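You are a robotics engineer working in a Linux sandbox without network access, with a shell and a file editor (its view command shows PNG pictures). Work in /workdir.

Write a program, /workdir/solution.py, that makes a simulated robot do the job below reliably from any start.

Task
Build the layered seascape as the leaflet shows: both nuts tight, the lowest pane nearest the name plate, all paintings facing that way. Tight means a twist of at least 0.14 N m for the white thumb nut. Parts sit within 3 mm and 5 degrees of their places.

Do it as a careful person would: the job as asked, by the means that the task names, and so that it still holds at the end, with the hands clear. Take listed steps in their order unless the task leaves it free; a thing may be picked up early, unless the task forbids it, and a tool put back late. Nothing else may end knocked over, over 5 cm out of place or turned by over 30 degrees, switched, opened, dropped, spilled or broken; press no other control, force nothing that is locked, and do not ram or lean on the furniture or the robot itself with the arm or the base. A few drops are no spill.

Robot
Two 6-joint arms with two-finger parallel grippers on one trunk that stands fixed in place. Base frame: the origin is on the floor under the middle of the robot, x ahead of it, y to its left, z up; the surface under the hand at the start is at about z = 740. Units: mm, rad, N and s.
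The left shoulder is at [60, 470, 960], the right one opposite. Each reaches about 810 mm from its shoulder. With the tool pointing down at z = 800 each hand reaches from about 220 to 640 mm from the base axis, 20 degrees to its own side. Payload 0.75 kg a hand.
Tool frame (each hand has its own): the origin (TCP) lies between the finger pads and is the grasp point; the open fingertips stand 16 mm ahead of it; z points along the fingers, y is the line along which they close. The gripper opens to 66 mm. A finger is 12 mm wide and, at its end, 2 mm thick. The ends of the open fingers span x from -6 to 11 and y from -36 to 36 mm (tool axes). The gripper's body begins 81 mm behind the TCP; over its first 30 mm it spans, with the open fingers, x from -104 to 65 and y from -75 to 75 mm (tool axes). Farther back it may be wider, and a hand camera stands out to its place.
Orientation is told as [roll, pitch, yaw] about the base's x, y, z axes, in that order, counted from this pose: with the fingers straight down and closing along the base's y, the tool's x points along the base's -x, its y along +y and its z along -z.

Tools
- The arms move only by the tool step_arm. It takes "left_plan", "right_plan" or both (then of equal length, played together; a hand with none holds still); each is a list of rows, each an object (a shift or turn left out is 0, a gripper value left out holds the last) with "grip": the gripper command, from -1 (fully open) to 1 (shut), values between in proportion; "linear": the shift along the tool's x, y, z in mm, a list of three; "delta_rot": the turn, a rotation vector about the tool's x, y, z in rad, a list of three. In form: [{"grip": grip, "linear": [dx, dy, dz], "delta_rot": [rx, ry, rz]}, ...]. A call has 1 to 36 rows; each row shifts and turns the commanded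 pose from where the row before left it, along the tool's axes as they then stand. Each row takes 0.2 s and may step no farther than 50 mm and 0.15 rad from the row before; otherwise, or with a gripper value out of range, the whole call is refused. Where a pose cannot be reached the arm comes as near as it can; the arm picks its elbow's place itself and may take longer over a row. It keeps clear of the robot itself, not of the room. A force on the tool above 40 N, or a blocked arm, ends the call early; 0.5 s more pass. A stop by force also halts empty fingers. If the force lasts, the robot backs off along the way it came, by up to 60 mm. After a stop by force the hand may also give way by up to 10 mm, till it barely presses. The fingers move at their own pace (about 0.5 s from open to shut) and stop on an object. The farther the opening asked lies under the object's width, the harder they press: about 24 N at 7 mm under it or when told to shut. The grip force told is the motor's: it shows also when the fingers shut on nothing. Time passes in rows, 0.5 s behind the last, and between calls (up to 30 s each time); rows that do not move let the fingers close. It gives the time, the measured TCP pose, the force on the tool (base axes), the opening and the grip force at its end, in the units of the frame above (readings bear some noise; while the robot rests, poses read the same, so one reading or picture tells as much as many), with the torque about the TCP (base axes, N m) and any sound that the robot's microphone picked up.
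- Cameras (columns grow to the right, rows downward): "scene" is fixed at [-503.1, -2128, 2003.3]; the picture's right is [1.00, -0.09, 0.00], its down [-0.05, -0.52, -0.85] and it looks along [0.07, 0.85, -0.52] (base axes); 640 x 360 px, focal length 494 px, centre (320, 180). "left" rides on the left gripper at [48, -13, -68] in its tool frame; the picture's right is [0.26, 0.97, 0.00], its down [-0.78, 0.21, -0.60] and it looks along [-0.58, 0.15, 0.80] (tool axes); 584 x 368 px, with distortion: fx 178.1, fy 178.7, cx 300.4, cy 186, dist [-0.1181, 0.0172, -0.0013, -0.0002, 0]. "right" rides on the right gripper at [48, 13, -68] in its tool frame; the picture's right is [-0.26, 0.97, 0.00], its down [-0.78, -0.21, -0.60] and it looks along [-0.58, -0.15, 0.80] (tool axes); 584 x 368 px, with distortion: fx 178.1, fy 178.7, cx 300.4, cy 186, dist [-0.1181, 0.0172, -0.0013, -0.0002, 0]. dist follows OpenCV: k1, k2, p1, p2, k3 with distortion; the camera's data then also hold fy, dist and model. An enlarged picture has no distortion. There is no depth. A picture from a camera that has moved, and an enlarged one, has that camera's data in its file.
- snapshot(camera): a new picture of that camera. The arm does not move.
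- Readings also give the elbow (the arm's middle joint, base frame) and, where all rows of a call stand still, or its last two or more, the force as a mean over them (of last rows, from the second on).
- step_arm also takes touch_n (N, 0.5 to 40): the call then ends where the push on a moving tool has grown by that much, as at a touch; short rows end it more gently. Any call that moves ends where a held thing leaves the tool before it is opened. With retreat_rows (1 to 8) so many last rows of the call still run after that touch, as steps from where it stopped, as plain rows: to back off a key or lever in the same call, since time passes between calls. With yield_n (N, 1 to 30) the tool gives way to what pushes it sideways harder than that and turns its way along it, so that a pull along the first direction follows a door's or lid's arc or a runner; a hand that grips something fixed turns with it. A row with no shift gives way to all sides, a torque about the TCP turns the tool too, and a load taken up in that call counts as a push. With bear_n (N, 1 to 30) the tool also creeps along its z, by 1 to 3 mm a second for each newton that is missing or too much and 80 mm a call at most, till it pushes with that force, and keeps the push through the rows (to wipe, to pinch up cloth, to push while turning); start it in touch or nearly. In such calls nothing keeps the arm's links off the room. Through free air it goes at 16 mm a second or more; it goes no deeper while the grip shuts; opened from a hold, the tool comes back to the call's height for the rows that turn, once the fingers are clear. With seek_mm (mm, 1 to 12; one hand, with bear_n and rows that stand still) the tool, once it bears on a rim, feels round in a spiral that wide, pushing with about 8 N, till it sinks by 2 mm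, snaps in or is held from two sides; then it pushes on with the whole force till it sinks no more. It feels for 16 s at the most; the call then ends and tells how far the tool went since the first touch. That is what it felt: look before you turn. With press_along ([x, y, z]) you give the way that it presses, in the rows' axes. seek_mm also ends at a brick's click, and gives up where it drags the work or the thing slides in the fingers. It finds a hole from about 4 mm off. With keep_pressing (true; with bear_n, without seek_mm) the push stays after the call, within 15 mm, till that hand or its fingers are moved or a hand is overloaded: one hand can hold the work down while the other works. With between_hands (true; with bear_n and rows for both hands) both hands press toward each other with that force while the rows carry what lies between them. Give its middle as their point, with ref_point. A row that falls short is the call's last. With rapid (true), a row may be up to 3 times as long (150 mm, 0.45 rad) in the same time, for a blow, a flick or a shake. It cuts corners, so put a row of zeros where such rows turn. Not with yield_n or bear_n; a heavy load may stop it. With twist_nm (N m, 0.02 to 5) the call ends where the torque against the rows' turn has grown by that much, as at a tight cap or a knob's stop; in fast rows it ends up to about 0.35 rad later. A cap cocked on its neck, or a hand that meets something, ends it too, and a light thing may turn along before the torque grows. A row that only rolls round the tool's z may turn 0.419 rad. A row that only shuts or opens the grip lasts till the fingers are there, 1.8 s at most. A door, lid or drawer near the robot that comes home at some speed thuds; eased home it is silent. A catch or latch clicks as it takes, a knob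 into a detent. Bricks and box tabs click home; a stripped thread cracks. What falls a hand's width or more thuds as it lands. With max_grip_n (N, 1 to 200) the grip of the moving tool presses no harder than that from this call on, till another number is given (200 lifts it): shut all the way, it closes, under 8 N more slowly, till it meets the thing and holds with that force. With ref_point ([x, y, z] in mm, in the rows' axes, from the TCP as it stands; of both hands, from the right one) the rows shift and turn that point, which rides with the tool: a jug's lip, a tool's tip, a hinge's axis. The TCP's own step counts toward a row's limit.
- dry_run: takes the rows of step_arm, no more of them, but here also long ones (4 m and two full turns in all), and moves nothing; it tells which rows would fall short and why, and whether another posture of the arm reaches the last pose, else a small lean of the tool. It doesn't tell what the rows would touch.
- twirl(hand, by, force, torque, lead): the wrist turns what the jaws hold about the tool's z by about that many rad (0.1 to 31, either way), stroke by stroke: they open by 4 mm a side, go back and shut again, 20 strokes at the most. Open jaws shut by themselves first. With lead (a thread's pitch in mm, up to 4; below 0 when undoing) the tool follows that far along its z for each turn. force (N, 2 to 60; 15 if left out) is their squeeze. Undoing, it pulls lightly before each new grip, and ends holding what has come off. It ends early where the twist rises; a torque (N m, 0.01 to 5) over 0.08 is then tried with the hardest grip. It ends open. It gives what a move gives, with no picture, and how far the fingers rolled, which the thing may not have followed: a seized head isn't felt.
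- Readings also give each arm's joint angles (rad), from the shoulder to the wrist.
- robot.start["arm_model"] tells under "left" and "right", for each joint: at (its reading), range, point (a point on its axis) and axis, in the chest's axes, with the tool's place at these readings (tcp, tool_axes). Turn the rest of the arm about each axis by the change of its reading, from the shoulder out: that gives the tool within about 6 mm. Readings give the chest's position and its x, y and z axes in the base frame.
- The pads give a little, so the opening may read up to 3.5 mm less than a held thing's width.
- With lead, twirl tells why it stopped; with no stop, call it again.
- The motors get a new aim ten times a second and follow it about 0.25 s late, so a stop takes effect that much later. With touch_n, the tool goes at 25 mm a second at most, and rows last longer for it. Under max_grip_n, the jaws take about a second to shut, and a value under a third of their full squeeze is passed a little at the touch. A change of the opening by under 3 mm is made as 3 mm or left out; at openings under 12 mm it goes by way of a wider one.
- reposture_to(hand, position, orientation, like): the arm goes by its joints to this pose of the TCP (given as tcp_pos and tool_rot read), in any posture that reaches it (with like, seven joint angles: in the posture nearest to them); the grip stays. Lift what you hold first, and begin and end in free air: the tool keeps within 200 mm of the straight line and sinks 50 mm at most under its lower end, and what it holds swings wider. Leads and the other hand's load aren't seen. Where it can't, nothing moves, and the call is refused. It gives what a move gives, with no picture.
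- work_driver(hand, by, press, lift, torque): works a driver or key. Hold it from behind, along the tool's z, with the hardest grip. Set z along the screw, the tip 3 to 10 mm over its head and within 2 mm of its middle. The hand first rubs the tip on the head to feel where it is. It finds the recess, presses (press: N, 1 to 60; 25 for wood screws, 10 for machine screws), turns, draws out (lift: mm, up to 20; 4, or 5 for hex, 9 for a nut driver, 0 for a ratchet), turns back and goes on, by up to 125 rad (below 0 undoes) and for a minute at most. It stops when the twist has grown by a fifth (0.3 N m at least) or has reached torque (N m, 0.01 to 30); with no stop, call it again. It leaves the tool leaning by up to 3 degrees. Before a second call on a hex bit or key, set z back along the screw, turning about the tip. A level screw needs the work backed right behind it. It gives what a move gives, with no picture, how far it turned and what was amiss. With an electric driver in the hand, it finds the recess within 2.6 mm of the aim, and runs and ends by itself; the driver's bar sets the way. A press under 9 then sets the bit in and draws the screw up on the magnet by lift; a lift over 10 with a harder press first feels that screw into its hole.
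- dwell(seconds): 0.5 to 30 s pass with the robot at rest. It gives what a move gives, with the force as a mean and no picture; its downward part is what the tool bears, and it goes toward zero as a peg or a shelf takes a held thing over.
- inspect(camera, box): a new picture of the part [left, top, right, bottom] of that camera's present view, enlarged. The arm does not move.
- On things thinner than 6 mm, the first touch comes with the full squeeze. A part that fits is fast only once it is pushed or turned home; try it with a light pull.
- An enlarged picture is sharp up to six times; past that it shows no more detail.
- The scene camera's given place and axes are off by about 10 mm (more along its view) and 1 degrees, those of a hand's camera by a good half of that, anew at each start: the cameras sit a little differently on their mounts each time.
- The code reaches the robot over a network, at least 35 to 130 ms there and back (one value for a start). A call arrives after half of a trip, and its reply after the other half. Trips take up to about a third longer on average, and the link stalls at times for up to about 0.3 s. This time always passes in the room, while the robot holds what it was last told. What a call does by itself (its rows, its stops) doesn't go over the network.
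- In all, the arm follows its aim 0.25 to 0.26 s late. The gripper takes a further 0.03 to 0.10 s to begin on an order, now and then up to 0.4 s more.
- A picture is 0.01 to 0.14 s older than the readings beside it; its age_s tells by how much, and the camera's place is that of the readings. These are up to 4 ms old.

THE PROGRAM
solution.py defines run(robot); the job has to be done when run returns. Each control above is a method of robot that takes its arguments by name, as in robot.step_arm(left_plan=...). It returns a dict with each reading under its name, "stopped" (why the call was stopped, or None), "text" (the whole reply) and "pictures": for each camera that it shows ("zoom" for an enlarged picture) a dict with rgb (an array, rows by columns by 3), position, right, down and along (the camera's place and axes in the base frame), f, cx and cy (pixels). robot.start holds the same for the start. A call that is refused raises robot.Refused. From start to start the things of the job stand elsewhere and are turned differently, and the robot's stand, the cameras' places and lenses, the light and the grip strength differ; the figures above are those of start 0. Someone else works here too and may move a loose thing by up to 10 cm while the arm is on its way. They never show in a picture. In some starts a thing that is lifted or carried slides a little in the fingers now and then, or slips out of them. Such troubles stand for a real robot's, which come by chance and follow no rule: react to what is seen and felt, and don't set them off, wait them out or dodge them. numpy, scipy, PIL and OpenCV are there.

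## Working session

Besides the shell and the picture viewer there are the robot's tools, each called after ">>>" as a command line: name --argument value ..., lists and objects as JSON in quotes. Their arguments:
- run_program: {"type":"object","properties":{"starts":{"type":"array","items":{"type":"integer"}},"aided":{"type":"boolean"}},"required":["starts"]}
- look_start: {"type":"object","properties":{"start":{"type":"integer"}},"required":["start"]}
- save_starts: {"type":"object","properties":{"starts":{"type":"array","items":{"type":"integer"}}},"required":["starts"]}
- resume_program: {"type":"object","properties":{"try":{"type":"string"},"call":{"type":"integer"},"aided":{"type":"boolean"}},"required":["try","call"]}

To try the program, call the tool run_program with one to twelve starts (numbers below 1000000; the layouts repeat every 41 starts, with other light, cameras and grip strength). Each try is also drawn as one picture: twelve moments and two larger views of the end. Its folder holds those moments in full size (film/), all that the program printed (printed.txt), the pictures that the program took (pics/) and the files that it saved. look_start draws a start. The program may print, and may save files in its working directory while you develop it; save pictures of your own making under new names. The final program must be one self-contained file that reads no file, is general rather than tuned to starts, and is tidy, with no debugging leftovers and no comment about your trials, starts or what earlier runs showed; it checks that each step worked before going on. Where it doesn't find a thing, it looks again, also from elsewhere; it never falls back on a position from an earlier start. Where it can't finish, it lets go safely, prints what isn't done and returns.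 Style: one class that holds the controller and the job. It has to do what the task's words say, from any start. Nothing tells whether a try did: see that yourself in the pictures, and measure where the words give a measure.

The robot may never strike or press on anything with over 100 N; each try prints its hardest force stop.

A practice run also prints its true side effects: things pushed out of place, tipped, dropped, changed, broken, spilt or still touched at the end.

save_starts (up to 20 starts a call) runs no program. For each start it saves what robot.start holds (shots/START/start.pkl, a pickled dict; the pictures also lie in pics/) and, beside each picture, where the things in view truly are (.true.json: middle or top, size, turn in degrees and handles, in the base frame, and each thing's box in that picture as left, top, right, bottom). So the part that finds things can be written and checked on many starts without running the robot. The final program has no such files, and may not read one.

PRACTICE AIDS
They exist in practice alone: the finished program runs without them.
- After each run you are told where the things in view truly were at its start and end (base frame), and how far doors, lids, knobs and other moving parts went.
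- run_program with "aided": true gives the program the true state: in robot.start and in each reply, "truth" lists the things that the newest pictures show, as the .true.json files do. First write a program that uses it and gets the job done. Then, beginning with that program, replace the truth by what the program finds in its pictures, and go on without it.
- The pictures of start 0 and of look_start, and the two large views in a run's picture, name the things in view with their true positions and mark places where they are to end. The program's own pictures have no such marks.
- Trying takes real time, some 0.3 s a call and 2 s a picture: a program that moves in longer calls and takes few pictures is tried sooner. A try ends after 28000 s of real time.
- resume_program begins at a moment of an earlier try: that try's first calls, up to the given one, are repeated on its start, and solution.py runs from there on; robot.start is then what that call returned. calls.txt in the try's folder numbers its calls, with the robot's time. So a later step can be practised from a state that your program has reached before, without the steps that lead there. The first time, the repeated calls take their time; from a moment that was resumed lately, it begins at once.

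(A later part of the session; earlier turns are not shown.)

```bash
cd /workdir && cat src/g_skill.py
```

```text
    # ------------------------------------------------------------ handling

    def unrest(self, thing):
        """Covariance of a move that the thing may have made unseen."""
        if isinstance(thing.carrier, str):
            return spread_about(move(-PINCH) @ thing.pose, SLIP)
        if thing.carrier is None:
            return resting(thing.pose, 1.5, 0.015)
        return (IN_HOLDER if thing.carrier is self.board else IN_SEAT) + LEANING * (thing.kind == "pane")

    def check(self, view, thing):
        return self.see(view, thing, self.unrest(thing))

    def holding(self, hand, thing):
        return thing.width - 4.2 < self.opening(hand) < thing.width + 3

    def hover(self, hand, thing, goal, opening):
        """Takes the empty hand over its goal at the thing; gives its picture from there, if it arrives."""
        over = move(HOVER * Z) @ goal
        self.make_room(hand, over)
        self.sync(hand)
        if not self.travel(hand, over, grip=grip_for(opening)):
            return None
        view = self.photograph(hand)
        self.see_fingers(view)
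        if isinstance(thing.carrier, Record):
            self.see(view, thing.carrier)
        return view

    def descend(self, hand, goal):
        """Takes the open fingers straight down round a thing; false if they meet something."""
        self.glide(hand, [move(HOVER * Z) @ goal, move(21 * Z) @ goal], pace=0.5)
        return self.glide(hand, [move(9 * Z) @ goal], pace=0.4) and self.lower(hand, goal)

    def take_hold(self, thing, plan):
        """Shuts the fingers on the thing in the planned grasp; false if it isn't where it was or the grasp fails.

        A pane shows only edge on to the hand that takes it, so it is looked at beforehand.
        """
        def shifted():
            return norm((self.stance(thing) - planned)[:3, 3]) > 8
        hand, planned = plan.hand, self.stance(thing)
        if isinstance(thing.carrier, str):
            self.post_watcher(thing.carrier)
            self.watch(thing.carrier, thing, self.unrest(thing) + ASKEW)
        elif thing.kind == "pane" and thing.carrier is not None:
            self.locate(thing)
        view = None if shifted() else self.hover(hand, thing, self.stance(thing) @ plan.grasp, plan.opening)
        if view is None:
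            return False
        if thing.kind != "pane" and not self.check(view, thing):
            self.locate(thing)
            return False
        self.match_along(thing, view)
        if shifted():
            return False
        goal = self.stance(thing) @ plan.grasp
        if self.descend(hand, goal):
            self.grip(hand, 0)
            if self.holding(hand, thing):
                return True
        self.arms[hand].failed.append(goal)
        self.let_go(hand, thing)
        if not isinstance(thing.carrier, str):
            self.miss(thing)
        return False

    def miss(self, thing):
        """Looks for a thing that may have been pushed or fallen; a pane no longer counts as standing in its slot."""
        if thing.kind == "pane":
            self.put(thing, None, self.frame(thing), ASKEW)
        self.locate(thing)

    def let_go(self, hand, thing, back=False):
        """Opens the fingers and takes them off the thing: up along the pads, or straight back.

        Between panes they stay close together.
        """
        self.arms[hand].held = None
        self.grip(hand, thing.width + (5 if self.opening(hand) < 16 and thing.kind == "pane" else SPREAD))
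        tool = self.tool(hand)
        away = -Z if back else tool[2, :3] * [1, 0, 1]
        self.glide(hand, [within_reach(hand, tool @ move(HOVER * away / norm(away)))], pace=0.6)

    def pick(self, thing, plan):
        """Takes the thing up, or out of the other hand; false if it isn't where it was."""
        hand, carrier = plan.hand, thing.carrier
        if not self.take_hold(thing, plan):
            return False
        M = self.stance(thing)
        found = twist(inv(self.tool(hand)) @ M @ plan.grasp) * [0, 1, 0, 1, 0, 1]
        if thing.kind != "pane" or carrier is self.board:
            thing.origin = carrier, inv(self.frame(carrier)) @ M
        thing.grasp = plan.grasp
        self.put(thing, hand, untwist(found) @ inv(plan.grasp), 0)
        self.doubt(thing, 0.25 * self.unrest(thing))
        self.arms[hand].held = thing
        if isinstance(carrier, str):
            self.let_go(carrier, thing, back=True)
        else:
            self.glide(hand, [move(HOVER * Z) @ self.tool(hand)], pace=0.4)
        return True

    def release(self, hand, thing, carrier, M):
        """Lets go of the thing, which is at M in this carrier's frame."""
        self.let_go(hand, thing)
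        self.put(thing, carrier, M, 0)
        self.doubt(thing, self.unrest(thing))

    def recover(self, thing, seat=None):
        """Finds a thing that has slipped out of the fingers, first in its holder or seat if it was over that."""
        M = self.frame(thing)
        places = [(None, flat(*M[:2, 3], yaw_of(M))), thing.origin] + ([] if seat is None else [(self.base, seat)])
        near = [place for place in places if norm((self.frame(place[0]) @ place[1] - M)[:2, 3]) < 15]
        self.release(thing.carrier, thing, *near[-1])
        self.miss(thing)

    def set_down(self, hand, carrier, M):
        """Stands the held thing at M in this carrier's frame."""
        def tool(height):
            return move(height * Z) @ self.frame(carrier) @ M @ inv(thing.pose)
        thing = self.arms[hand].held
        self.make_room(hand, tool(0))
        self.travel(hand, tool(26))
        view = self.photograph(hand)
        if carrier is not None:
            self.see(view, carrier)
        self.check(view, thing)
        self.glide(hand, [tool(14)], pace=0.4)
        if not self.lower(hand, tool(-0.5)):
            self.lower(hand, tool(-0.5), (1, 4))
        self.release(hand, thing, carrier, M)
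        if thing.kind == "pane" or not self.check(self.photograph(hand), thing):
            self.locate(thing)

    def tool_for(self, thing, M):
        """The tool's pose that brings the held thing to M in the base's frame."""
        return self.frame(self.base) @ M @ inv(thing.pose)

    def post_watcher(self, hand):
        """Sets the other hand where it sees the face of the held pane, which this hand sees only edge on."""
        pane = self.arms[hand].held
        toward = self.base.pose[:3, :3] @ (1, 0.7 * SIDE[hand], -0.8)
        swept = np.vstack([self.around(OTHER[hand]) + self.base.pose[:3, :3] @ (-12, y, 0) for y in (-60, 0, 60)])
        found = self.lookout(carry(self.frame(pane), 1.4 * pane.shape.middle), 220, toward, swept)
        if found is not None:
            self.travel(*found, grip=-1)

    def watch(self, hand, thing, motion):
        """Looks at the base and at the thing over it or in it; tells of each whether it is there."""
        views = [self.photograph(hand)]
        if thing.kind == "pane":
            points = np.vstack([carry(self.frame(part), part.shape.corners) for part in (thing, self.base)])
            views.insert(0, self.photograph(OTHER[hand], points))
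        return self.see_in(views, self.base, self.unrest(self.base)), self.see_in(views, thing, motion)

    def astray(self, thing, M, upright=False):
        """How far the thing's corners are, or once upright would be, from their places at M in the base's frame."""
        corners, here = thing.shape.corners, self.stance(thing) if upright else self.frame(thing)
        return carry(inv(self.frame(self.base) @ M) @ here, corners) - corners

    def approach(self, hand, M):
        """Brings the held thing to M, just over the base, with the base in sight."""
        thing = self.arms[hand].held
        for _ in range(3):
            over = self.tool_for(thing, move(16 * Z) @ M)
            arriving = norm((over - self.tool(hand))[:2, 3]) > 45
            if arriving:
                self.make_room(hand, over)
            self.travel(hand, over)
            if arriving and thing.kind == "pane":
                self.post_watcher(hand)
            if self.watch(hand, thing, self.unrest(thing))[0]:
                break
            self.locate(self.base)
        self.glide(hand, [self.tool_for(thing, move(7 * Z) @ M)], pace=0.4)
        self.watch(hand, thing, self.unrest(thing))
        self.glide(hand, [self.tool_for(thing, M)], pace=0.4)

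    def easiest_way(self, hand, seat):
        """The way in that suits the arm; if the thing has turned in the fingers, the one that turns it back."""
        thing = self.arms[hand].held
        ways = seat @ ways_in(thing)
        tools = self.tool_for(thing, ways[:, 0])
        turned = norm(twist(inv(self.frame(self.base) @ seat @ thing.grasp) @ tools)[:, :3], axis=1)
        return ways[np.argmin(np.minimum(self.effort(hand, tools), 50) + stretch(hand, tools) / 100
                              + 2 * tools[:, 2, 2] + 12 * turned)]

    def insert(self, hand, seat):
        """Takes the held thing into its seat. Where it stands on something instead, tries a little aside.

        What holds fast as it is lifted for the next try is in.
        """
        thing = self.arms[hand].held
        for number, radius in enumerate((0, 0, 0, 1.5, 1.5, 1.5, 2.5, 2.5, 2.5)):
            aside = move(radius * carry(spin(Z, 2.4 * number), X))
            way = aside @ self.easiest_way(hand, seat)
            self.approach(hand, way[0])
            for step, row in zip(way[1:], thing.way[1:]):
                goal = self.tool_for(thing, step)
                if not (self.lower(hand, goal, row[5:]) or self.lower(hand, goal, (3, 4))):
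                    break
            if self.entered(hand, seat):
                return True
            here = self.tool(hand)
            lifted = move((self.tool_for(thing, move(8 * Z) @ way[0]) - here)[2, 3] * Z) @ here
            self.glide(hand, [lifted], pace=0.4, free=False)
            if (lifted - self.tool(hand))[2, 3] > 6:
                self.glide(hand, [here], pace=0.4, free=False)
                return True
        return False

    def entered(self, hand, seat):
        """Looks whether the held thing is well down in its seat."""
        thing = self.arms[hand].held
        self.watch(hand, thing, self.unrest(thing))
        return self.astray(thing, seat)[:, 2].max() < thing.short and (thing.kind != "nut" or self.start_thread(hand))

    def start_thread(self, hand):
        """Gives the held nut its first turn; true if the stud then holds it against a push from the side."""
        self.roll(hand, STROKE)
        turned, base = self.tool(hand), self.frame(self.base)
        self.glide(hand, [move(-2 * Z) @ turned @ move(9 * Y)], pace=0.4, free=False)
        self.check(self.photograph(hand), self.base)
        gone = inv(self.frame(self.base)) @ self.tool(hand) - inv(base) @ turned
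        self.glide(hand, [turned], pace=0.4, free=False)
        return norm(gone[:2, 3]) < 4.5

    def review(self, hand, thing):
        """Looks at a thing just left in the base."""
        if not all(self.watch(hand, thing, self.unrest(thing) if thing.kind == "pane" else ASKEW)):
            self.locate(thing)

    def sits(self, thing, seat, above=0, upright=False):
        """Whether the thing is in this seat, or at most so far above it."""
        astray, play = self.astray(thing, seat, upright), above / 3
        astray[:, 2] -= np.clip(astray[:, 2].mean(), 0, above)
        return thing.carrier is self.base and norm(astray.mean(0)) < 2.2 + play and abs(astray).max() < 4 + play

    def straighten(self, pane, seat):
        """Stands a pane upright that leans in its notches, with its top edge loose between the fingertips."""
        plan = self.plan(pane, skip=self.panes)
        if plan.cost == np.inf:
            return
        hand, grasp = plan.hand, move(10 * Z) @ plan.grasp
        if self.hover(hand, pane, self.frame(pane) @ grasp, pane.width + 9):
            if self.descend(hand, self.frame(pane) @ grasp):
                self.glide(hand, [self.stance(pane) @ grasp], pace=0.3)
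            self.release(hand, pane, self.base, seat)
            self.locate(pane)

    def straddle(self, hand, nut):
        """Centres the open fingers round a nut on its stud, wound back for a stroke."""
        def goal(height=0):
            M = self.frame(self.base) @ move(nut.pose[:3, 3] + (20 + height) * Z)
            return M @ self.wound_back(hand, M @ DOWN) @ DOWN @ move(-2.5 * X)
        for _ in range(4):
            if norm((self.tool(hand) - goal())[:3, 3]) > 25:
                self.make_room(hand, goal())
                self.travel(hand, goal(HOVER), grip=grip_for(nut.width + 11))
            view = self.photograph(hand)
            self.see_fingers(view)
            if not self.check(view, self.base):
                self.let_go(hand, nut)
                self.locate(self.base)
                continue
            if norm((self.tool(hand) - goal())[:3, 3]) < 2.4:
                return
            self.glide(hand, [move((goal(14) - self.tool(hand))[2, 3] * Z) @ self.tool(hand), goal(14)], pace=0.5)
            self.glide(hand, [goal(6)], pace=0.4)
            self.lower(hand, goal())

    def screw(self, nut, seat):
        """Runs the started nut down its stud, stroke by stroke; true once it is tight on the rail."""
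        at = self.frame(self.base) @ seat[None]
        hand = min(SIDE, key=lambda hand: (self.efforts(hand, nut, at) + upright_only(nut)).min())
        free = min(FREE_RUN - 2 * STROKE, 2 * pi * (self.astray(nut, seat)[:, 2].mean() + 1))
        self.put(nut, self.base, seat, 0)
        tight, misses = False, 0
        for _ in range(10):
            self.straddle(hand, nut)
            quick = np.clip(free, 0, 2 * STROKE)
            self.roll(hand, quick - STROKE, 0)
            free -= quick
            misses = 0 if self.holding(hand, nut) else misses + 1
            tight = self.tighten(hand, nut, quick - STROKE)
            if tight or misses == 2:
                break
            self.roll(hand, -STROKE, nut.width + 11)
        self.release(hand, nut, self.base, seat)
        self.review(hand, nut)
        return tight and self.sits(nut, seat, 1)

    def tighten(self, hand, nut, roll):
        """Turns the nut on by small steps; true once it is tight.

        It then resists with well over the twist asked, or so long that the pads must be slipping over its ribs.
        """
        twists = [0] * 10
        while roll < STROKE - 0.01 and self.holding(hand, nut):
            roll += 0.08 if twists[-1] > 0.8 * NUT_TWIST else 0.2
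            self.roll(hand, roll)
            twists.append(self.twist_felt(hand))
            lasting = min(np.mean(twists[-10:-5]), np.mean(twists[-5:]))
            if np.mean(twists[-2:]) > 1.9 * NUT_TWIST or lasting > 0.95 * NUT_TWIST:
                print(f"A nut is tight: the twist on it has reached {max(twists):.2f} N m.")
                return True
        return False

    def drag(self, goal):
        """Slides the base to this place and then turns it there, holding it by the light bar."""
        base = self.base
        for _ in range(8):
            shift = (goal - base.pose)[:3, 3] * [1, 1, 0]
            turn = np.clip(wrap(yaw_of(goal) - yaw_of(base.pose)), -2.4, 2.4)
            plan = self.plan(base, None, upright_only(base), (base, self.bar))
            sliding = norm(shift) > 14 or abs(turn) > 0.25 and plan.cost == np.inf
            if sliding:
                plan = self.plan(base, move([shift]) @ base.pose, 0, (base, self.bar))
            if plan.cost == np.inf or not sliding and abs(turn) <= 0.25:
                return
            hand = plan.hand
            if not sliding and abs(self.roll_at(hand, base.pose @ plan.grasp) - turn / 2) > pi / 2:
                plan.grasp = spin(Z, pi) @ plan.grasp
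            if not self.take_hold(base, plan):
                continue
            start, tool = base.pose, self.tool(hand)
            if sliding:
                shares = 0.1, 1 + 10 / max(norm(shift), 10)
                self.glide(hand, [move(shift * share - 3 * Z) @ tool for share in shares], pace=0.3, free=False)
            else:
                self.roll(hand, self.roll_at(hand, tool) - turn - 0.25 * np.sign(turn), pace=0.25)
            M = self.tool(hand) @ inv(tool) @ start
            base.pose = flat(*M[:2, 3], yaw_of(M))
            self.let_go(hand, base)
            view = self.photograph(hand)
            if not self.match(base, [view], [start, *line(start, base.pose, 9)], 3, 0.04):
                self.locate(base)
                view = self.photograph(hand)
            if not self.see(view, self.bar, ASKEW):
                self.locate(self.bar)
            self.mount(self.bar, BAR_SEATS)

    def make_way(self, thing):
        """Slides a pane outward in its holder, if that lets a hand get at the thing much better."""
        best = Record(cost=min(self.plan(thing).cost, 60) - 3, pane=None)
        for pane, (x, y) in zip(self.panes, HOLDERS):
            rest = pane.pose
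            if pane.carrier is self.board and norm((self.frame(pane) - self.frame(thing))[:2, 3]) < 130:
                others = KDTree(self.obstacles(pane, self.board))
                for shift in (45, 70) if best.cost > 2 else ():
                    goal = pane.pose = flat(x, y + shift * np.sign(y), -pi / 2, 0)
                    cost = self.plan(thing).cost + shift / 30 if norm((goal - rest)[:2, 3]) > 12 else np.inf
                    if cost < best.cost and others.query(carry(self.frame(pane), pane.shape.cloud))[0].min() > 2:
                        best = Record(cost=cost, pane=pane, goal=goal)
                    pane.pose = rest
        if best.pane is None:
            return False
        pane, goal = best.pane, best.goal
        plan = self.plan(pane, self.frame(self.board) @ goal[None])
        if plan.cost < np.inf and self.take_hold(pane, plan):
            shift = (self.frame(self.board) @ goal - self.frame(pane))[:3, 3]
            self.glide(plan.hand, [move(shift + Z) @ self.tool(plan.hand)], pace=0.2, free=False)
            self.release(plan.hand, pane, self.board, goal)
            self.locate(pane)
        return plan.cost < np.inf

    def turn_over(self, thing):
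        """Takes a rail or the bar that lies on its side or back to a free place, and lets it roll to the next face."""
        M, usual = self.frame(thing), (thing.grasps, thing.width)
        quarters = round(np.arctan2(M[2, 1], M[2, 2]) / (pi / 2))
        rest = lying(thing.shape, quarters)
        _, thing.width, height = np.ptp(carry(rest, thing.shape.corners), axis=0)
        thing.grasps = inv(rest) @ grasps((-55, -33, -11, 11, 33, 55), height - 5, (0, pi), LEANS)
        share, drop = (0.38, 0) if abs(quarters) == 1 else (0.62, 22)
        tilted = move(drop * Z) @ lying(thing.shape, share * quarters)
        places, room = self.free_places(thing, np.empty((0, 3)))
        try:
            plan = self.plan(thing, places @ tilted, (60 / room[:, None]) ** 2)
            if plan.cost == np.inf:
                raise RuntimeError(f"no hand can turn the {thing.name} over")
            if self.pick(thing, plan):
                self.set_down(plan.hand, None, places[plan.goal] @ tilted)
                self.locate(thing)
        finally:
            thing.grasps, thing.width = usual

    def scoop(self, pane, seat):
        """Takes up a lying pane by its side and holds it upright for the other hand."""
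        plan = self.plan_scoop(pane, self.frame(self.base) @ seat)
        if plan.cost == np.inf:
            raise RuntimeError(f"no finger gets under the {pane.name}")
        hand = plan.hand
        view = self.hover(hand, pane, plan.way[0], SCOOP_OPENING)
        if view is None or self.see(view, self.board) is False or not self.check(view, pane):
            return self.locate(pane)
        way = self.scoop_way(pane, plan.grasp, plan.slope)
        if self.descend(hand, way[0]) and self.glide(hand, way[1:2], pace=0.2, free=False):
            self.grip(hand, 0)
            self.glide(hand, way[2:], pace=0.3, free=False)
        if not self.holding(hand, pane):
            self.arms[hand].failed.append(way[1])
            self.let_go(hand, pane, back=True)
            return self.locate(pane)
        self.put(pane, hand, inv(plan.grasp), 0)
        self.doubt(pane, 4 * self.unrest(pane))
        self.arms[hand].held = pane
        self.glide(hand, [within_reach(hand, move(HOVER * Z) @ self.tool(hand))], pace=0.4)
        self.make_room(hand, plan.meeting @ plan.grasp)
        self.travel(hand, plan.meeting @ plan.grasp)

    # ------------------------------------------------------------ the job

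    def stage(self, thing, goals, extra=0, avoid=np.empty((0, 3))):
        """Moves the thing about the felt till one grasp takes it to one of the goals; gives that plan."""
        for _ in range(8):
            in_the_way = (norm((avoid - self.frame(thing)[:3, 3])[:, :2], axis=1) < 26).any()
            plan = Record(cost=np.inf) if in_the_way else self.plan(thing, goals, extra)
            if thing.carrier is not None or thing.kind == "pane" or plan.cost < 7:
                break
            if self.make_way(thing):
                continue
            relay = self.relay(thing, goals, extra, avoid)
            if plan.cost <= relay.cost + 3:
                break
            try:
                if self.pick(thing, relay):
                    self.set_down(relay.hand, None, relay.place)
            except LookupError:
                self.recover(thing)
        if plan.cost == np.inf:
            raise RuntimeError(f"no hand can take the {thing.name} to its place")
        return plan

    def mount(self, thing, seats):
        """Puts a part into one of these seats; takes it anew if it slips from the fingers, has fallen or sits badly.

        A nut is only started on its stud. A loose part that no hand seems to get at is looked at once more.
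        """
        is_nut, looked_again = thing.kind == "nut", False
        for attempt in range(12):
            if any(self.sits(thing, seat, 6 * is_nut, upright=attempt > 6) for seat in seats):
                return
            fallen, left_at = thing.carrier is None and self.frame(thing)[2, 2] < 0.72, None
            try:
                if thing.kind == "pane" and self.sits(thing, seats[0], upright=True):
                    self.straighten(thing, seats[0])
                elif fallen and thing.kind == "pane":
                    self.scoop(thing, seats[0])
                elif fallen and not is_nut:
                    self.turn_over(thing)
                else:
                    plan = self.stage(thing, self.frame(self.base) @ seats, upright_only(thing) if is_nut else 0)
                    left_at = move(5.5 * is_nut * Z) @ seats[plan.goal]
                    if self.pick(thing, plan):
                        self.place(plan.hand, seats[plan.goal], left_at)
            except LookupError:
                self.recover(thing, left_at)
            except RuntimeError:
                if looked_again or thing.carrier is not None or thing.pose is None:
                    raise
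                self.locate(thing)
                looked_again = True
        raise RuntimeError(f"the {thing.name} doesn't go into its place")

    def place(self, hand, seat, left_at):
        """Leaves the held thing in its seat, or else where it came from."""
        thing = self.arms[hand].held
        if thing.kind == "nut":
            seat = seat @ self.wound_back(hand, self.tool_for(thing, seat))
        if self.insert(hand, seat):
            self.release(hand, thing, self.base, left_at)
            self.review(hand, thing)
        else:
            self.arms[hand].failed.append(self.tool_for(thing, seat))
            self.set_down(hand, *thing.origin)

    def share_out(self, pair, seats):
        """Pairs two like parts with the two sides of the base, so that each has an easy way."""
        def cost(thing, side):
            here, goals = self.frame(thing), seats(side)
            return min(self.onward(thing, here[None], goals)[0], 10) + norm((goals[0] - here)[:2, 3]) / 50
        sides = min(((1, -1), (-1, 1)), key=lambda sides: sum(map(cost, pair, sides)))
        return list(zip(pair, sides))

    def find_all(self):
        for _ in range(3):
            views = self.survey()
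            hands = self.find_base(views)
            if min(map(hands.count, SIDE)) >= 2 and self.find_board(views):
                break
        else:
            raise RuntimeError("the base and its board can't be found")
        for thing in [self.bar, *self.rails, *self.nuts]:
            self.search(thing, views)
        self.find_name_plate()

    def fit_rails(self):
        for rail, side in self.share_out(self.rails, lambda side: self.base.pose @ rail_seat(side)[None]):
            self.mount(rail, rail_seat(side)[None])
            self.base.shape, rail.pose = joined(self.base.shape, rail.shape, rail_seat(side)), None
            self.base.least_share = rail.least_share

    def bring_base_near(self):
        """Clears the nuts out of the base's way, each to its side, and slides the base to where the hands reach it."""
        way, poses = self.way_home(), []
        for start, goal in itertools.pairwise(way):
            moved = move((goal - start)[:3, 3]) @ start
            poses += [start, *line(start, moved), *line(moved, goal)]
        swept = carry(np.array(poses), cloud(box(-92, 92, -92, 92, 0, 0), 15)).reshape(-1, 3)
        for nut, side in self.share_out(self.nuts, lambda side: way[-1] @ nut_seats(side)):
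            self.stage(nut, way[-1] @ nut_seats(side), upright_only(nut), swept)
        for goal in way[1:]:
            self.drag(goal)

    def fit_nuts(self):
        for nut, side in self.share_out(self.nuts, lambda side: self.base.pose @ nut_seats(side)):
            seats = nut_seats(side)
            for _ in range(4):
                self.mount(nut, seats)
                if self.screw(nut, min(seats, key=lambda seat: norm(seat - nut.pose))):
                    break
            else:
                raise RuntimeError("a nut doesn't get tight")

    def true_up(self):
        """Looks over the finished row from the front, and straightens the panes that a finger has tipped."""
        seats = [pane_seat(number) for number in range(len(self.panes))]
        for aside in (0.3, -0.3, 0, 0.3):
            base = self.frame(self.base)
            view = self.view_from(carry(base, (15, 0, 95)), 220, base[:3, :3] @ (1, aside, -1.2),
                                  carry(base, box(-92, 92, -92, 92, 20, 130)))
            if view is not None and self.check(view, self.base):
                leaning = [(pane, seat) for pane, seat in zip(self.panes, seats)
                           if self.check(view, pane) and not self.sits(pane, seat)]
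                if not leaning:
                    return
                for pane, seat in reversed(leaning):
                    self.straighten(pane, seat)
        raise RuntimeError("the panes aren't seen to stand upright")

    def give_up(self):
        """Stands what is held back where it came from."""
        for hand, arm in self.arms.items():
            thing = arm.held
            if thing is not None:
                    self.set_down(hand, *thing.origin)
                arm.held = None
            self.grip(hand, 66)

    def build(self):
        """The steps of the leaflet, in their order."""
        steps = [("finding the parts", self.find_all),
                 ("the light bar", functools.partial(self.mount, self.bar, BAR_SEATS)),
                 ("the rails", self.fit_rails),
                 ("bringing the base within reach", self.bring_base_near),
                 ("the nuts", self.fit_nuts)]
        steps += [("the " + pane.name, functools.partial(self.mount, pane, pane_seat(number)[None]))
                  for number, pane in enumerate(self.panes)]
        steps.append(("the last check", self.true_up))
        for number, (_, step) in enumerate(steps):
            try:
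                step()
            except Exception as trouble:
                print(f"Stopped: {trouble}. Not done: {', '.join(name for name, _ in steps[number:])}.")
                self.give_up()
                break
        else:
            print("The seascape is built.")
        for hand in SIDE:
            self.withdraw(hand)
```

```bash
cd /workdir && cat src/e_find.py src/f_plan.py
```

```text
    # ------------------------------------------------------------ finding things

    def top_view(self, views, height):
        """Log colours of the plane at this height as seen from above, and where they are known."""
        points = np.dstack([GRID, np.full(GRID.shape[:2], height)])
        layers, weights = [], []
        for view in views:
            camera, lens = self.camera(view), self.lens(view)
            local = carry(inv(camera), points)
            coarse = local[1::3, 1::3]
            shown = in_sight(view, coarse.reshape(-1, 3), lens, self.blockers(view, None))
            shown = cv2.resize(shown.reshape(coarse.shape[:2]).astype(np.uint8), GRID.shape[1::-1])
            feather = np.clip(cv2.distanceTransform(shown, cv2.DIST_L2, 3) / 6 - 0.3, 0, 1)
            steep = (camera[2, 3] - height) / norm(local, axis=2)
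            weights.append(feather * steep ** 8 * (steep > 0.4))
            layers.append(np.log(sample(view.image, project(view, local, lens)) + 10))
        layers, weights = np.array(layers), np.array(weights)[..., None]
        total = weights.sum(0) + 1e-9
        rough = (layers * weights).sum(0) / total
        for layer, weight in zip(layers, weights[..., 0]):
            if (weight > 0.05).any():
                layer -= np.median((layer - rough)[weight > 0.05], axis=0)
        return (layers * weights).sum(0) / total, total[..., 0] > 1e-4

    def match(self, thing, views, poses, shift, yaw, tilt=0.003):
        """Takes the thing to lie about at whichever of these poses the pictures bear out best, if any."""
        former, best = thing.pose, (-np.inf, None)
        for M in poses:
            thing.pose, spread, fits = M, resting(M, shift, yaw, tilt), []
            for view in views:
                fit = self.sight(view, thing.shape, lambda _: M, self.blockers(view, thing), spread)
                if self.telling(view, thing, fit):
                    fits.append((fit.size, fit.share, self.camera(view) @ fit.pose))
            merit = sum(size * (share - 0.5) for size, share, _ in fits)
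            if merit > best[0] and sum(size * (share - thing.least_share - 0.1) for size, share, _ in fits) > 0:
                found = max(fits, key=lambda fit: fit[0])[2]
                best = merit, found if tilt > 0.01 else slid(M, found)
        if best[1] is None:
            thing.pose = former
            return False
        self.put(thing, None, best[1], resting(best[1], 1.5 * shift, yaw, tilt))
        return any([self.see(view, thing) for view in views])

    def survey(self):
        """Pictures of the whole table from high up, in postures that also tell the arms' errors."""
        views = []
        for hand in SIDE:
            self.withdraw(hand)
        for hand, side in SIDE.items():
            if self.arms[hand].held is None:
                for x, y, z, yaw, ahead, out in SURVEY:
                    lean = radians([out * side, -ahead, 0])
                    self.travel(hand, pose(lean, (x, y * side, z)) @ spin(Z, radians(yaw * side)) @ DOWN, grip=-1)
                    views.append(self.photograph(hand))
                self.see_fingers(*views[-len(SURVEY):])
                self.withdraw(hand)
        return views

    def base_spots(self, views):
        """Each picture with the poses at which it alone shows something like the base."""
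        for view in views:
            logs, known = self.top_view([view], FLOOR + DECK)
            for _, x, y, yaw in patches(np.clip(warmth(logs), 0, 1), known, (165, 165), 22, np.arange(6) * pi / 12, 1):
                yield from ((view, M) for M in flat(x, y, yaw + np.arange(4) * pi / 2))

    def clearest(self, tries):
        """A picture and a clear fit of the base in it, if any; each try is a picture and a pose to start from."""
        base, former, best = self.base, self.base.pose, (0, None)
        for view, M in tries:
            for _ in range(2):
                base.pose = M
                fit = self.sight(view, base.shape, lambda _: M, self.blockers(view, base), resting(M, 8, 0.12))
                base.pose = former
                if self.telling(view, base, fit):
                    merit, M = np.sqrt(fit.size) * (fit.share - base.least_share - 0.15), self.camera(view) @ fit.pose
                    best = (merit, (view, fit)) if merit > best[0] else best
            if best[0] > 1.2:
                break
        return best[1]

    def find_base(self, views, *guesses):
        """Finds the base, but for a half turn; gives the hand of each picture that shows it.

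        Till then the arms may disagree by centimetres, so a hand's first picture of it is searched all round.
        """
        base, hands = self.base, []
        base.pose, tries = None, itertools.chain(itertools.product(views, guesses), self.base_spots(views))
        while found := self.clearest(tries):
            view, fit = found
            self.attend(view.hand, view.q)
            if not hands:
                M = self.camera(view) @ fit.pose
                self.put(base, None, flat(*M[:2, 3], yaw_of(M)), resting(M, 30, 0.12))
            self.absorb(view, functools.partial(self.frame, base), fit)
            hands.append(view.hand)
            views = sorted((other for other in views if other is not view), key=lambda other: other.hand not in hands)
            around = move(35 * carry(spin(Z, np.arange(6) * pi / 3), X)) @ base.pose
            tries = [(view, base.pose) for view in views]
            tries += [(view, M) for view in views if view.hand not in hands for M in around]
        return hands

    def find_name_plate(self):
        """Turns the base's frame so that the name plate is toward its -x."""
        y, z = np.meshgrid(np.linspace(-1, 1, 15), np.linspace(5, 11, 4))
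        patch = np.stack([np.full(y.size, -92), y.ravel(), z.ravel()], 1)
        for turn in sorted((0, pi), key=lambda turn: -np.cos(yaw_of(self.base.pose) + turn)) * 2:
            face = self.base.pose @ spin(Z, turn)
            view = self.view_from(carry(face, (-92, 0, 12)), 170, face[:3, 0] - Z)
            if view is None or not self.see(view, self.base, resting(self.base.pose, 2, 0.01)):
                continue
            tones = []
            for points in (patch * [1, 26, 1], patch * [1, 25, 1] + 62 * np.outer(np.sign(y), Y)):
                local = carry(inv(self.camera(view)) @ self.base.pose @ spin(Z, turn), points)
                local = local[in_sight(view, local, self.lens(view), self.blockers(view, None))]
                if len(local) > 15:
                    colours = sample(view.image, project(view, local, self.lens(view))[None])
                    tones.append(np.median(warmth(np.log(colours + 10))))
            if len(tones) == 2 and tones[1] > 0.25 and not 0.45 < tones[0] / tones[1] < 0.7:
                half = spin(Z, turn + pi * (tones[0] > 0.6 * tones[1]))
                self.base.pose = self.base.pose @ half
                self.cov[self.base.block] = adjoint(half) @ self.cov[self.base.block]
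                self.cov[:, self.base.block] = self.cov[:, self.base.block] @ adjoint(half).T
                return
        raise RuntimeError("the name plate can't be seen")

    def find_board(self, views):
        logs, known = self.top_view(views, FLOOR + 4)
        M = find_board(warmth(logs), known)
        self.put(self.board, None, M, resting(M, 4, 0.015))
        self.put(self.leaflet, self.board, LEAFLET_ON_BOARD, 0)
        for pane, (x, y) in zip(self.panes, HOLDERS):
            pane.origin = self.board, flat(x, y, -pi / 2, 0)
            self.put(pane, *pane.origin, IN_HOLDER + LEANING)
        return sum(bool(self.see(view, self.board)) for view in views) >= 3

    def spots(self, thing, views):
        """Where the pictures show something like this thing, on the table or else on the base: x, y, yaw, height."""
        points = np.dstack([GRID, 0 * GRID[..., 0]])
        local = carry(inv(self.frame(self.board)), points)
        on_table = (local[..., 0] > -305) & (abs(local[..., 1]) < np.where(local[..., 0] < 50, 480, 405))
        on_base = (abs(carry(inv(self.base.pose), points)[..., :2]) < 115).all(2)
        size = np.ptp(thing.shape.corners, axis=0)[:2] - 4
        yaws = radians([0, 45] if thing.kind == "nut" else np.arange(0, 180, 6))
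        twins = [self.frame(other)[:2, 3] for other in self.things
                 if other is not thing and other.name == thing.name and self.known(other)]
        for height, area, least, count in ((0, on_table, 0.05, 5), (DECK, on_base, 0.2, 2),
                                           (DECK + RAIL_HEIGHT, on_base, 0.2, 2)):
            logs, known = self.top_view(views, FLOOR + height + 12)
            known = cv2.erode((known & area).astype(np.uint8), np.ones((5, 5))) > 0
            for contrast, x, y, yaw in patches(thing.feature(logs), known, size, 3 + size[1] / 3.5, yaws, count):
                if contrast > least and all(norm(twin - (x, y)) > 20 for twin in twins):
                    yield x, y, yaw, FLOOR + height

    def match_along(self, thing, view, tilt=0.003):
        """The notches of a rail and the lamps of the bar repeat: tries the loose part some of them farther along."""
        if thing.kind in ("rail", "bar") and thing.carrier is None:
            self.match(thing, [view], thing.pose @ move(np.outer(np.arange(-4, 5), PITCH * X)), 1.5, 0.015, tilt)

    def examine(self, thing, x, y, yaw, height, tilt=0.003, toward=-Z):
        """Looks at a spot from near by; true if the thing lies there, in any way.

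        A second match about the place found settles which side is up.
        """
        length = np.ptp(thing.shape.corners, axis=0).max()
        spot, square = np.array([x, y, height]), box(-1, 1, -1, 1, 0, 0)
        view = self.view_from(spot + 12 * Z, 170 + length / 4, toward, spot + (35 + length / 4) * square)
        heights = {height} if height > FLOOR else set(np.minimum(self.ground(spot + 6 * square), FLOOR))
        for shift, turn in ((5, 0.12), (2.5, 0.04)):
            poses = []
            for roll, height in itertools.product(range(4), heights):
                turns = (0, pi) if thing.kind != "nut" else np.arange(12) * pi / 6 if roll == 1 else (0,)
                poses += [flat(x, y, yaw + more, height) @ lying(thing.shape, roll) for more in turns]
            if view is None or not self.match(thing, [view], move(60 * tilt * Z) @ poses, shift, turn, tilt):
                return False
            self.match_along(thing, view, tilt)
            (x, y, _), yaw = carry(thing.pose, thing.shape.middle), yaw_of(thing.pose)
        return True

    def on_board(self, view, points):
        """The pixels of those of these points on the board that the picture shows."""
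        points = carry(inv(self.camera(view)) @ self.frame(self.board), points)
        return project(view, points[in_sight(view, points, self.lens(view), [])], self.lens(view))

    def find_pane(self, pane, views, last):
        """Finds a pane that stands or has fallen near where it was last: first its main colour, then its edges.

        These may now be dim, with the painting under the glass.
        """
        def cover(poses):
            total = (np.minimum(carry(poses, shape.corners)[..., 2].min(1) - TABLE, 0) / 50
                     - (norm((poses - last)[:, :2, 3], axis=1) / 250) ** 2)
            for view, image in zip(views, images):
                M = inv(self.camera(view)) @ poses
                ray = carry(M, shape.middle)
                facing = (ray * M[:, :3, 1]).sum(1) / norm(ray, axis=1)
                inside, outside = (sample(image, project(view, carry(M, points), self.lens(view))).mean(1)
                                   for points in (shape.painted, shape.border))
                total += abs(facing) * np.maximum(np.where(facing > 0, *(inside - 0.7 * outside).T) - 0.3, -0.1)
            return total

        shape, rng = pane.shape, np.random.default_rng(0)
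        centre, shape.bold = move(shape.painted.mean(0)), 0.05
        felt = cloud(box(-260, 260, -370, 370, 0, 0), 20)
        images = [likeness(view, shape, self.on_board(view, felt), self.on_board(view, self.board.shape.cloud))
                  for view in views]
        x, y, yaw = rng.normal([*last[:2, 3], yaw_of(last)], [65, 65, 0.4], (4000, 3)).T
        poses = flat(x, y, yaw, FLOOR + rng.exponential(25, 4000)) @ spin(X, rng.uniform(-1.9, 1.9, 4000)) @ inv(centre)
        for size in np.geomspace(12, 1, 16):
            best = poses[np.argsort(-cover(poses))[:40]]
            steps = untwist(rng.normal(0, size * np.repeat([0.015, 0.7], 3), (20, 40, 6)))
            poses = np.vstack([best, *(best @ centre @ steps @ inv(centre))])
        return self.match(pane, views, [last, best[0], best[0] @ centre @ spin(X, pi) @ inv(centre)], 4, 0.06, 0.06)

    def search(self, thing, views):
        """Finds a thing that lies on the table: in these pictures, or else in new ones of all the table."""
        last = self.frame(thing) if self.known(thing) else None
        for tilt in (0.003, 0.003, 0.12):
            thing.pose = None
            if thing is self.base:
                if len(self.find_base(views, last)) >= 3:
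                    return self.find_name_plate()
            elif thing.kind == "pane":
                if self.find_pane(thing, views, last):
                    return
            elif views and any(self.examine(thing, *spot, tilt, toward)
                               for toward in (-Z, 0.6 * X - Z) for spot in self.spots(thing, views)):
                return
            views = self.survey()
        raise RuntimeError(f"the {thing.name} can't be found")

    def locate(self, thing):
        """Looks from several sides at the place where a thing is missed, and then searches for it.

        A loose part may have rolled over, and a loose pane is easily mistaken for its neighbours.
        """
        last, loose = self.frame(thing), thing.carrier is None and thing is not self.base
        top = np.r_[carry(last, thing.shape.middle)[:2], carry(last, thing.shape.cloud)[:, 2].max()]
        ways, distance, views = np.array([X, Y, -Y, -X]) - 2.5 * Z, 250, []
        if thing.kind == "pane":
            ways, distance = carry(spin(Z, yaw_of(last)), np.array([Y, -Y, Y + X, Y - X]) - 1.5 * Z), 190
            if loose:
                top[2], distance = (top[2] + FLOOR) / 2, 210
        elif loose and self.examine(thing, *top[:2], yaw_of(last), FLOOR):
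            return
        for view in filter(None, (self.view_from(top, distance, way) for way in ways)):
            views.append(view)
            if loose:
                self.see(view, self.board)
            elif thing is self.base:
                if self.check(view, thing) or self.match(thing, views, [last], 6, 0.08):
                    return
            elif self.check(view, thing.carrier) and self.see(view, thing, ASKEW + self.unrest(thing)):
                return
        self.search(thing, views)

    # ------------------------------------------------------------ planning

    def effort(self, hand, M):
        """How awkward a pose is for the arm; infinite where it can't be reached."""
        q, length = backward(hand, M) - self.state[self.arms[hand].block[ZEROS]], stretch(hand, M)
        spare = np.minimum(q - JOINT_LOW, JOINT_HIGH - q).min(-1)
        cost = (np.maximum(length - 560, 0) / 20) ** 2 + (np.maximum(0.3 - spare, 0) / 0.17) ** 2
        for tool in self.arms[hand].failed:
            cost = cost + 5 * np.exp(-(((M - tool) / [0.4, 0.4, 0.4, 50]) ** 2).sum((-2, -1)))
        return np.where((length < REACH + 4) & (spare > 0) & (M[..., 0, 3] > 215), cost, np.inf)

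    def efforts(self, hand, thing, poses):
        """How awkward each grasp of the thing is at each of these poses."""
        upward = (poses[:, None, 2:3] @ thing.grasps)[:, :, 0]
        steep, level = (0.5, 0.3) if thing.kind == "nut" else (0.3, 1)
        usable = np.nonzero((upward[..., 2] < -steep) & (abs(upward[..., 1]) < level))
        tools, pinch = poses[usable[0]] @ thing.grasps[usable[1]], carry(thing.grasps, PINCH)
        costs = np.full(upward.shape[:2], np.inf)
        costs[usable] = (np.maximum(self.effort(hand, tools), self.effort(hand, move(HOVER * Z) @ tools))
                         + (np.arccos(np.minimum(-tools[:, 2, 2], 1)) / 0.8) ** 2
                         + 20 * abs(tools[:, 2, 1]) - 0.5 * tools[:, 2, 0])
        return costs + (norm(pinch[:, :2], axis=1) / 30) ** 2 + (pinch[:, 2] - pinch[:, 2].min()) / 3

    def stance(self, thing):
        """The pose in which the thing is taken, not below the ground.

        A pane has play in its slot: it is taken upright, or at the end of the arm's reach, leaning toward the robot.
        """
        M = self.frame(thing)
        if thing.kind == "pane" and isinstance(thing.carrier, Record):
            lean = np.clip((M[0, 3] - 625) / 500, 0, 0.07) * np.sign(M[0, 1])
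            return M @ move(6 * Z) @ spin(X, lean - np.arctan2(M[2, 1], M[2, 2])) @ move(-6 * Z)
        if thing.kind == "pane":
            corners = carry(M, thing.shape.corners)
            return move((np.minimum(self.ground(corners), FLOOR) - corners[:, 2]).max(initial=0) * Z) @ M
        return M

    def hindrance(self, thing, tool, points):
        """The cost of what stands round a grasp, and the opening for it: where room is short, the fingers open less."""
        tools, best = move(np.outer([0, 15, HOVER], Z)) @ tool, (np.inf, None)
        for spread in SPREAD * np.array((3, 2, 1, 0.5) if thing.kind == "pane" else (1, 0.5)):
            cost = cramp(self.clearance(tools, thing.width + spread, points).min())
            if cost < best[0]:
                best = cost, thing.width + spread
            if cost == 0:
                break
        return best

    def plan(self, thing, goals=None, extra=0, skip=()):
        """The best hand, grasp, opening and goal to take the thing, and in one go to one of these poses, if any."""
        start = self.stance(thing)
        costs = {hand: self.efforts(hand, thing, start[None]) + extra
                 + (0 if goals is None else self.efforts(hand, thing, goals)) for hand in SIDE if hand != thing.carrier}
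        here = self.around(OTHER[thing.carrier]) if isinstance(thing.carrier, str) else self.obstacles(*skip)
        there, best = self.obstacles(thing, *skip), Record(cost=np.inf)
        for least, hand, number in sorted((least, hand, number) for hand in costs
                                          for number, least in enumerate(costs[hand].min(0))):
            if least >= best.cost:
                break
            grasp = thing.grasps[number]
            hindrance, opening = self.hindrance(thing, start @ grasp, here)
            cost = costs[hand][:, number] + hindrance
            for goal in np.argsort(cost)[:40]:
                if cost[goal] < best.cost and goals is not None:
                    tools = move(np.outer([10, 25, 45], Z)) @ goals[goal] @ grasp
                    cost[goal] += cramp(self.clearance(tools, thing.width + SPREAD, there).min())
                if cost[goal] < best.cost:
                    best = Record(hand=hand, grasp=grasp, opening=opening, goal=goal, cost=cost[goal])
        return best

    def onward(self, thing, poses, goals, extra=0, hands=SIDE):
        """For each pose, the least effort of taking the thing from there to one of the goals."""
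        return np.min([(self.efforts(hand, thing, poses) + (self.efforts(hand, thing, goals) + extra).min(0)).min(1)
                       for hand in hands], axis=0)

    def free_places(self, thing, avoid):
        """Poses on the felt where the thing can stand or a fallen nut can lie, and how much room it has at each."""
        def spread(rests, step):
            x, y = (a.ravel() for a in np.meshgrid(np.arange(-250, 50, step), np.arange(-340, 341, step)))
            return (flat(x, y, 0, 0)[:, None] @ rests.reshape(-1, 4, 4)).reshape(-1, 4, 4)
        local = spread(spin(Z, np.arange(0, 2 * pi, pi / 2 if thing.kind == "nut" else pi / 6)), 40)
        if thing.kind == "nut" and self.frame(thing)[2, 2] < 0.5:
            sides = lying(thing.shape, 1) @ spin(Z, np.arange(3) * pi / 3)
            local = np.vstack([local, spread(spin(Z, np.arange(8) * pi / 4)[:, None] @ sides, 68),
                               spread(spin(Z, np.arange(4) * pi / 2) @ lying(thing.shape, 2), 68)])
        local = local[(abs(carry(local, thing.shape.corners)[..., :2]) < [268, 372]).all((1, 2))]
        poses = self.frame(self.board) @ local
        outline = carry(poses, np.unique(cloud(thing.shape.corners, 12) * [1, 1, 0], axis=0))[..., :2]
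        room = KDTree(np.vstack([self.obstacles(thing), avoid])[:, :2]).query(outline)[0].min(1)
        return poses[room > 20], room[room > 20]

    def relay(self, thing, goals, extra, avoid):
        """A plan that takes the thing to a free place, from where it is easily taken on to one of the goals."""
        poses, room = self.free_places(thing, avoid)
        far = 150 - 120 * poses[:, 2, 2] + norm((poses - goals[0])[:, :2, 3], axis=1) / 20
        extra = np.minimum(extra, 100)
        later = np.minimum(self.onward(thing, poses, goals, extra), far) + (30 / room) ** 2
        for _ in range(10):
            plan = self.plan(thing, poses, later[:, None])
            if plan.cost == np.inf:
                break
            plan.place = poses[plan.goal]
            rest, thing.pose = thing.pose, plan.place
            hindered = min(self.plan(thing, goals, extra).cost, far[plan.goal]) - later[plan.goal]
            thing.pose = rest
            if hindered < 1.5:
                break
            later[norm((poses - plan.place)[:, :3, 3], axis=1) < 1] += hindered
        return plan

    def scoop_way(self, pane, grasp, slope):
        """Tool poses: beside a lying pane, with the lower finger under its side, and raising that to this slope."""
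        M = self.stance(pane)
        side = 60 * np.sign(grasp[0, 3]) * X
        rise = max(slope - np.arcsin(M[2, :3] @ side / 60), 0) * np.sign(side[0] * M[2, 1])
        raised = M @ move(-side) @ spin(Z, np.linspace(0, rise, 4)) @ move(side)
        edge, tool = carry(raised, side), raised[-1] @ grasp
        under = edge[0] + (SCOOP_OPENING - pane.width) / 2 * np.sign(tool[2, 1]) * tool[:3, 1]
        return move(np.vstack([under + M[:3, :3] @ (0.4 * side), under, edge[2:]]) - edge[-1]) @ tool

    def plan_scoop(self, pane, seat):
        """The best hand, grasp and slope to take up a lying pane, and where to offer it to the other hand."""
        x, y, z, yaw, tilt = (a.ravel() for a in np.meshgrid(
            (330, 380), (-50, 0, 50), (930, 980), radians((-120, -90, -60, 60, 90, 120)), (-0.5, 0, 0.5)))
        meetings, options = flat(x, y, yaw, z) @ spin(Y, tilt), []
        for hand in SIDE:
            taking = self.onward(pane, meetings, seat[None], hands=[OTHER[hand]])
            for grasp in side_grasps(pane.shape.corners[:, 2].max()):
                low_wrist = np.maximum(1000 - carry(meetings @ grasp, -200 * Z)[:, 2], 0) / 50
                later = taking + self.effort(hand, meetings @ grasp) + low_wrist
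                off_centre = abs(carry(grasp, PINCH) - pane.shape.middle) @ (0.5, 0, 0.03)
                for slope in radians((38, 48, 58)) if later.min() < np.inf else ():
                    way, meeting = self.scoop_way(pane, grasp, slope), meetings[later.argmin()]
                    cost = self.effort(hand, way).max() + later.min() + off_centre + 3 * slope
                    options.append(Record(cost=cost, hand=hand, grasp=grasp, slope=slope, way=way, meeting=meeting))
        points, best = self.obstacles(pane), Record(cost=np.inf)
        for option in sorted(options, key=lambda option: option.cost):
            if option.cost < best.cost:
                tools = np.vstack([move([HOVER * Z]) @ option.way[0], option.way])
                gap = self.clearance(tools, SCOOP_OPENING, points).min()
                option.cost += cramp(gap) if gap > 2.5 else np.inf
                best = min(best, option, key=lambda option: option.cost)
        return best

    def way_home(self):
        """The base's poses from now till the hands reach its studs and slots from above."""
        def places(front, side):
            x, y = (a.ravel() for a in np.meshgrid(np.arange(front, -65, 15), np.arange(-side, side + 1, 15)))
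            poses = np.vstack([way[-1:], self.frame(self.board) @ flat(x, y, 0, 0)])
            return poses, norm((poses - way[-1])[:, :2, 3], axis=1) / 100 + 1.5 * (np.arange(len(poses)) > 0)

        def spinning(thing, at):
            return np.min([(self.efforts(hand, thing, at) + upright_only(thing)).min(1) for hand in SIDE], axis=0)

        way = [self.base.pose]
        if abs(wrap(yaw_of(way[0]) - yaw_of(self.frame(self.board)))) > 0.35:
            poses, cost = places(-150, 60)
            way.append(poses[1 + np.argmin((cost + spinning(self.base, poses))[1:])])
        poses, cost = places(-178, 75)
        for nut, side in zip(self.nuts, (1, -1)):
            cost += 2 * np.minimum(spinning(nut, poses @ nut_seats(side)[0]), 60)
        for number, pane in enumerate(self.panes):
            if pane.carrier is not self.base:
                cost += 0.5 * np.minimum(self.onward(pane, poses @ pane_seat(number), self.frame(pane)[None]), 60)
        return way + [poses[np.argmin(cost)]]
```

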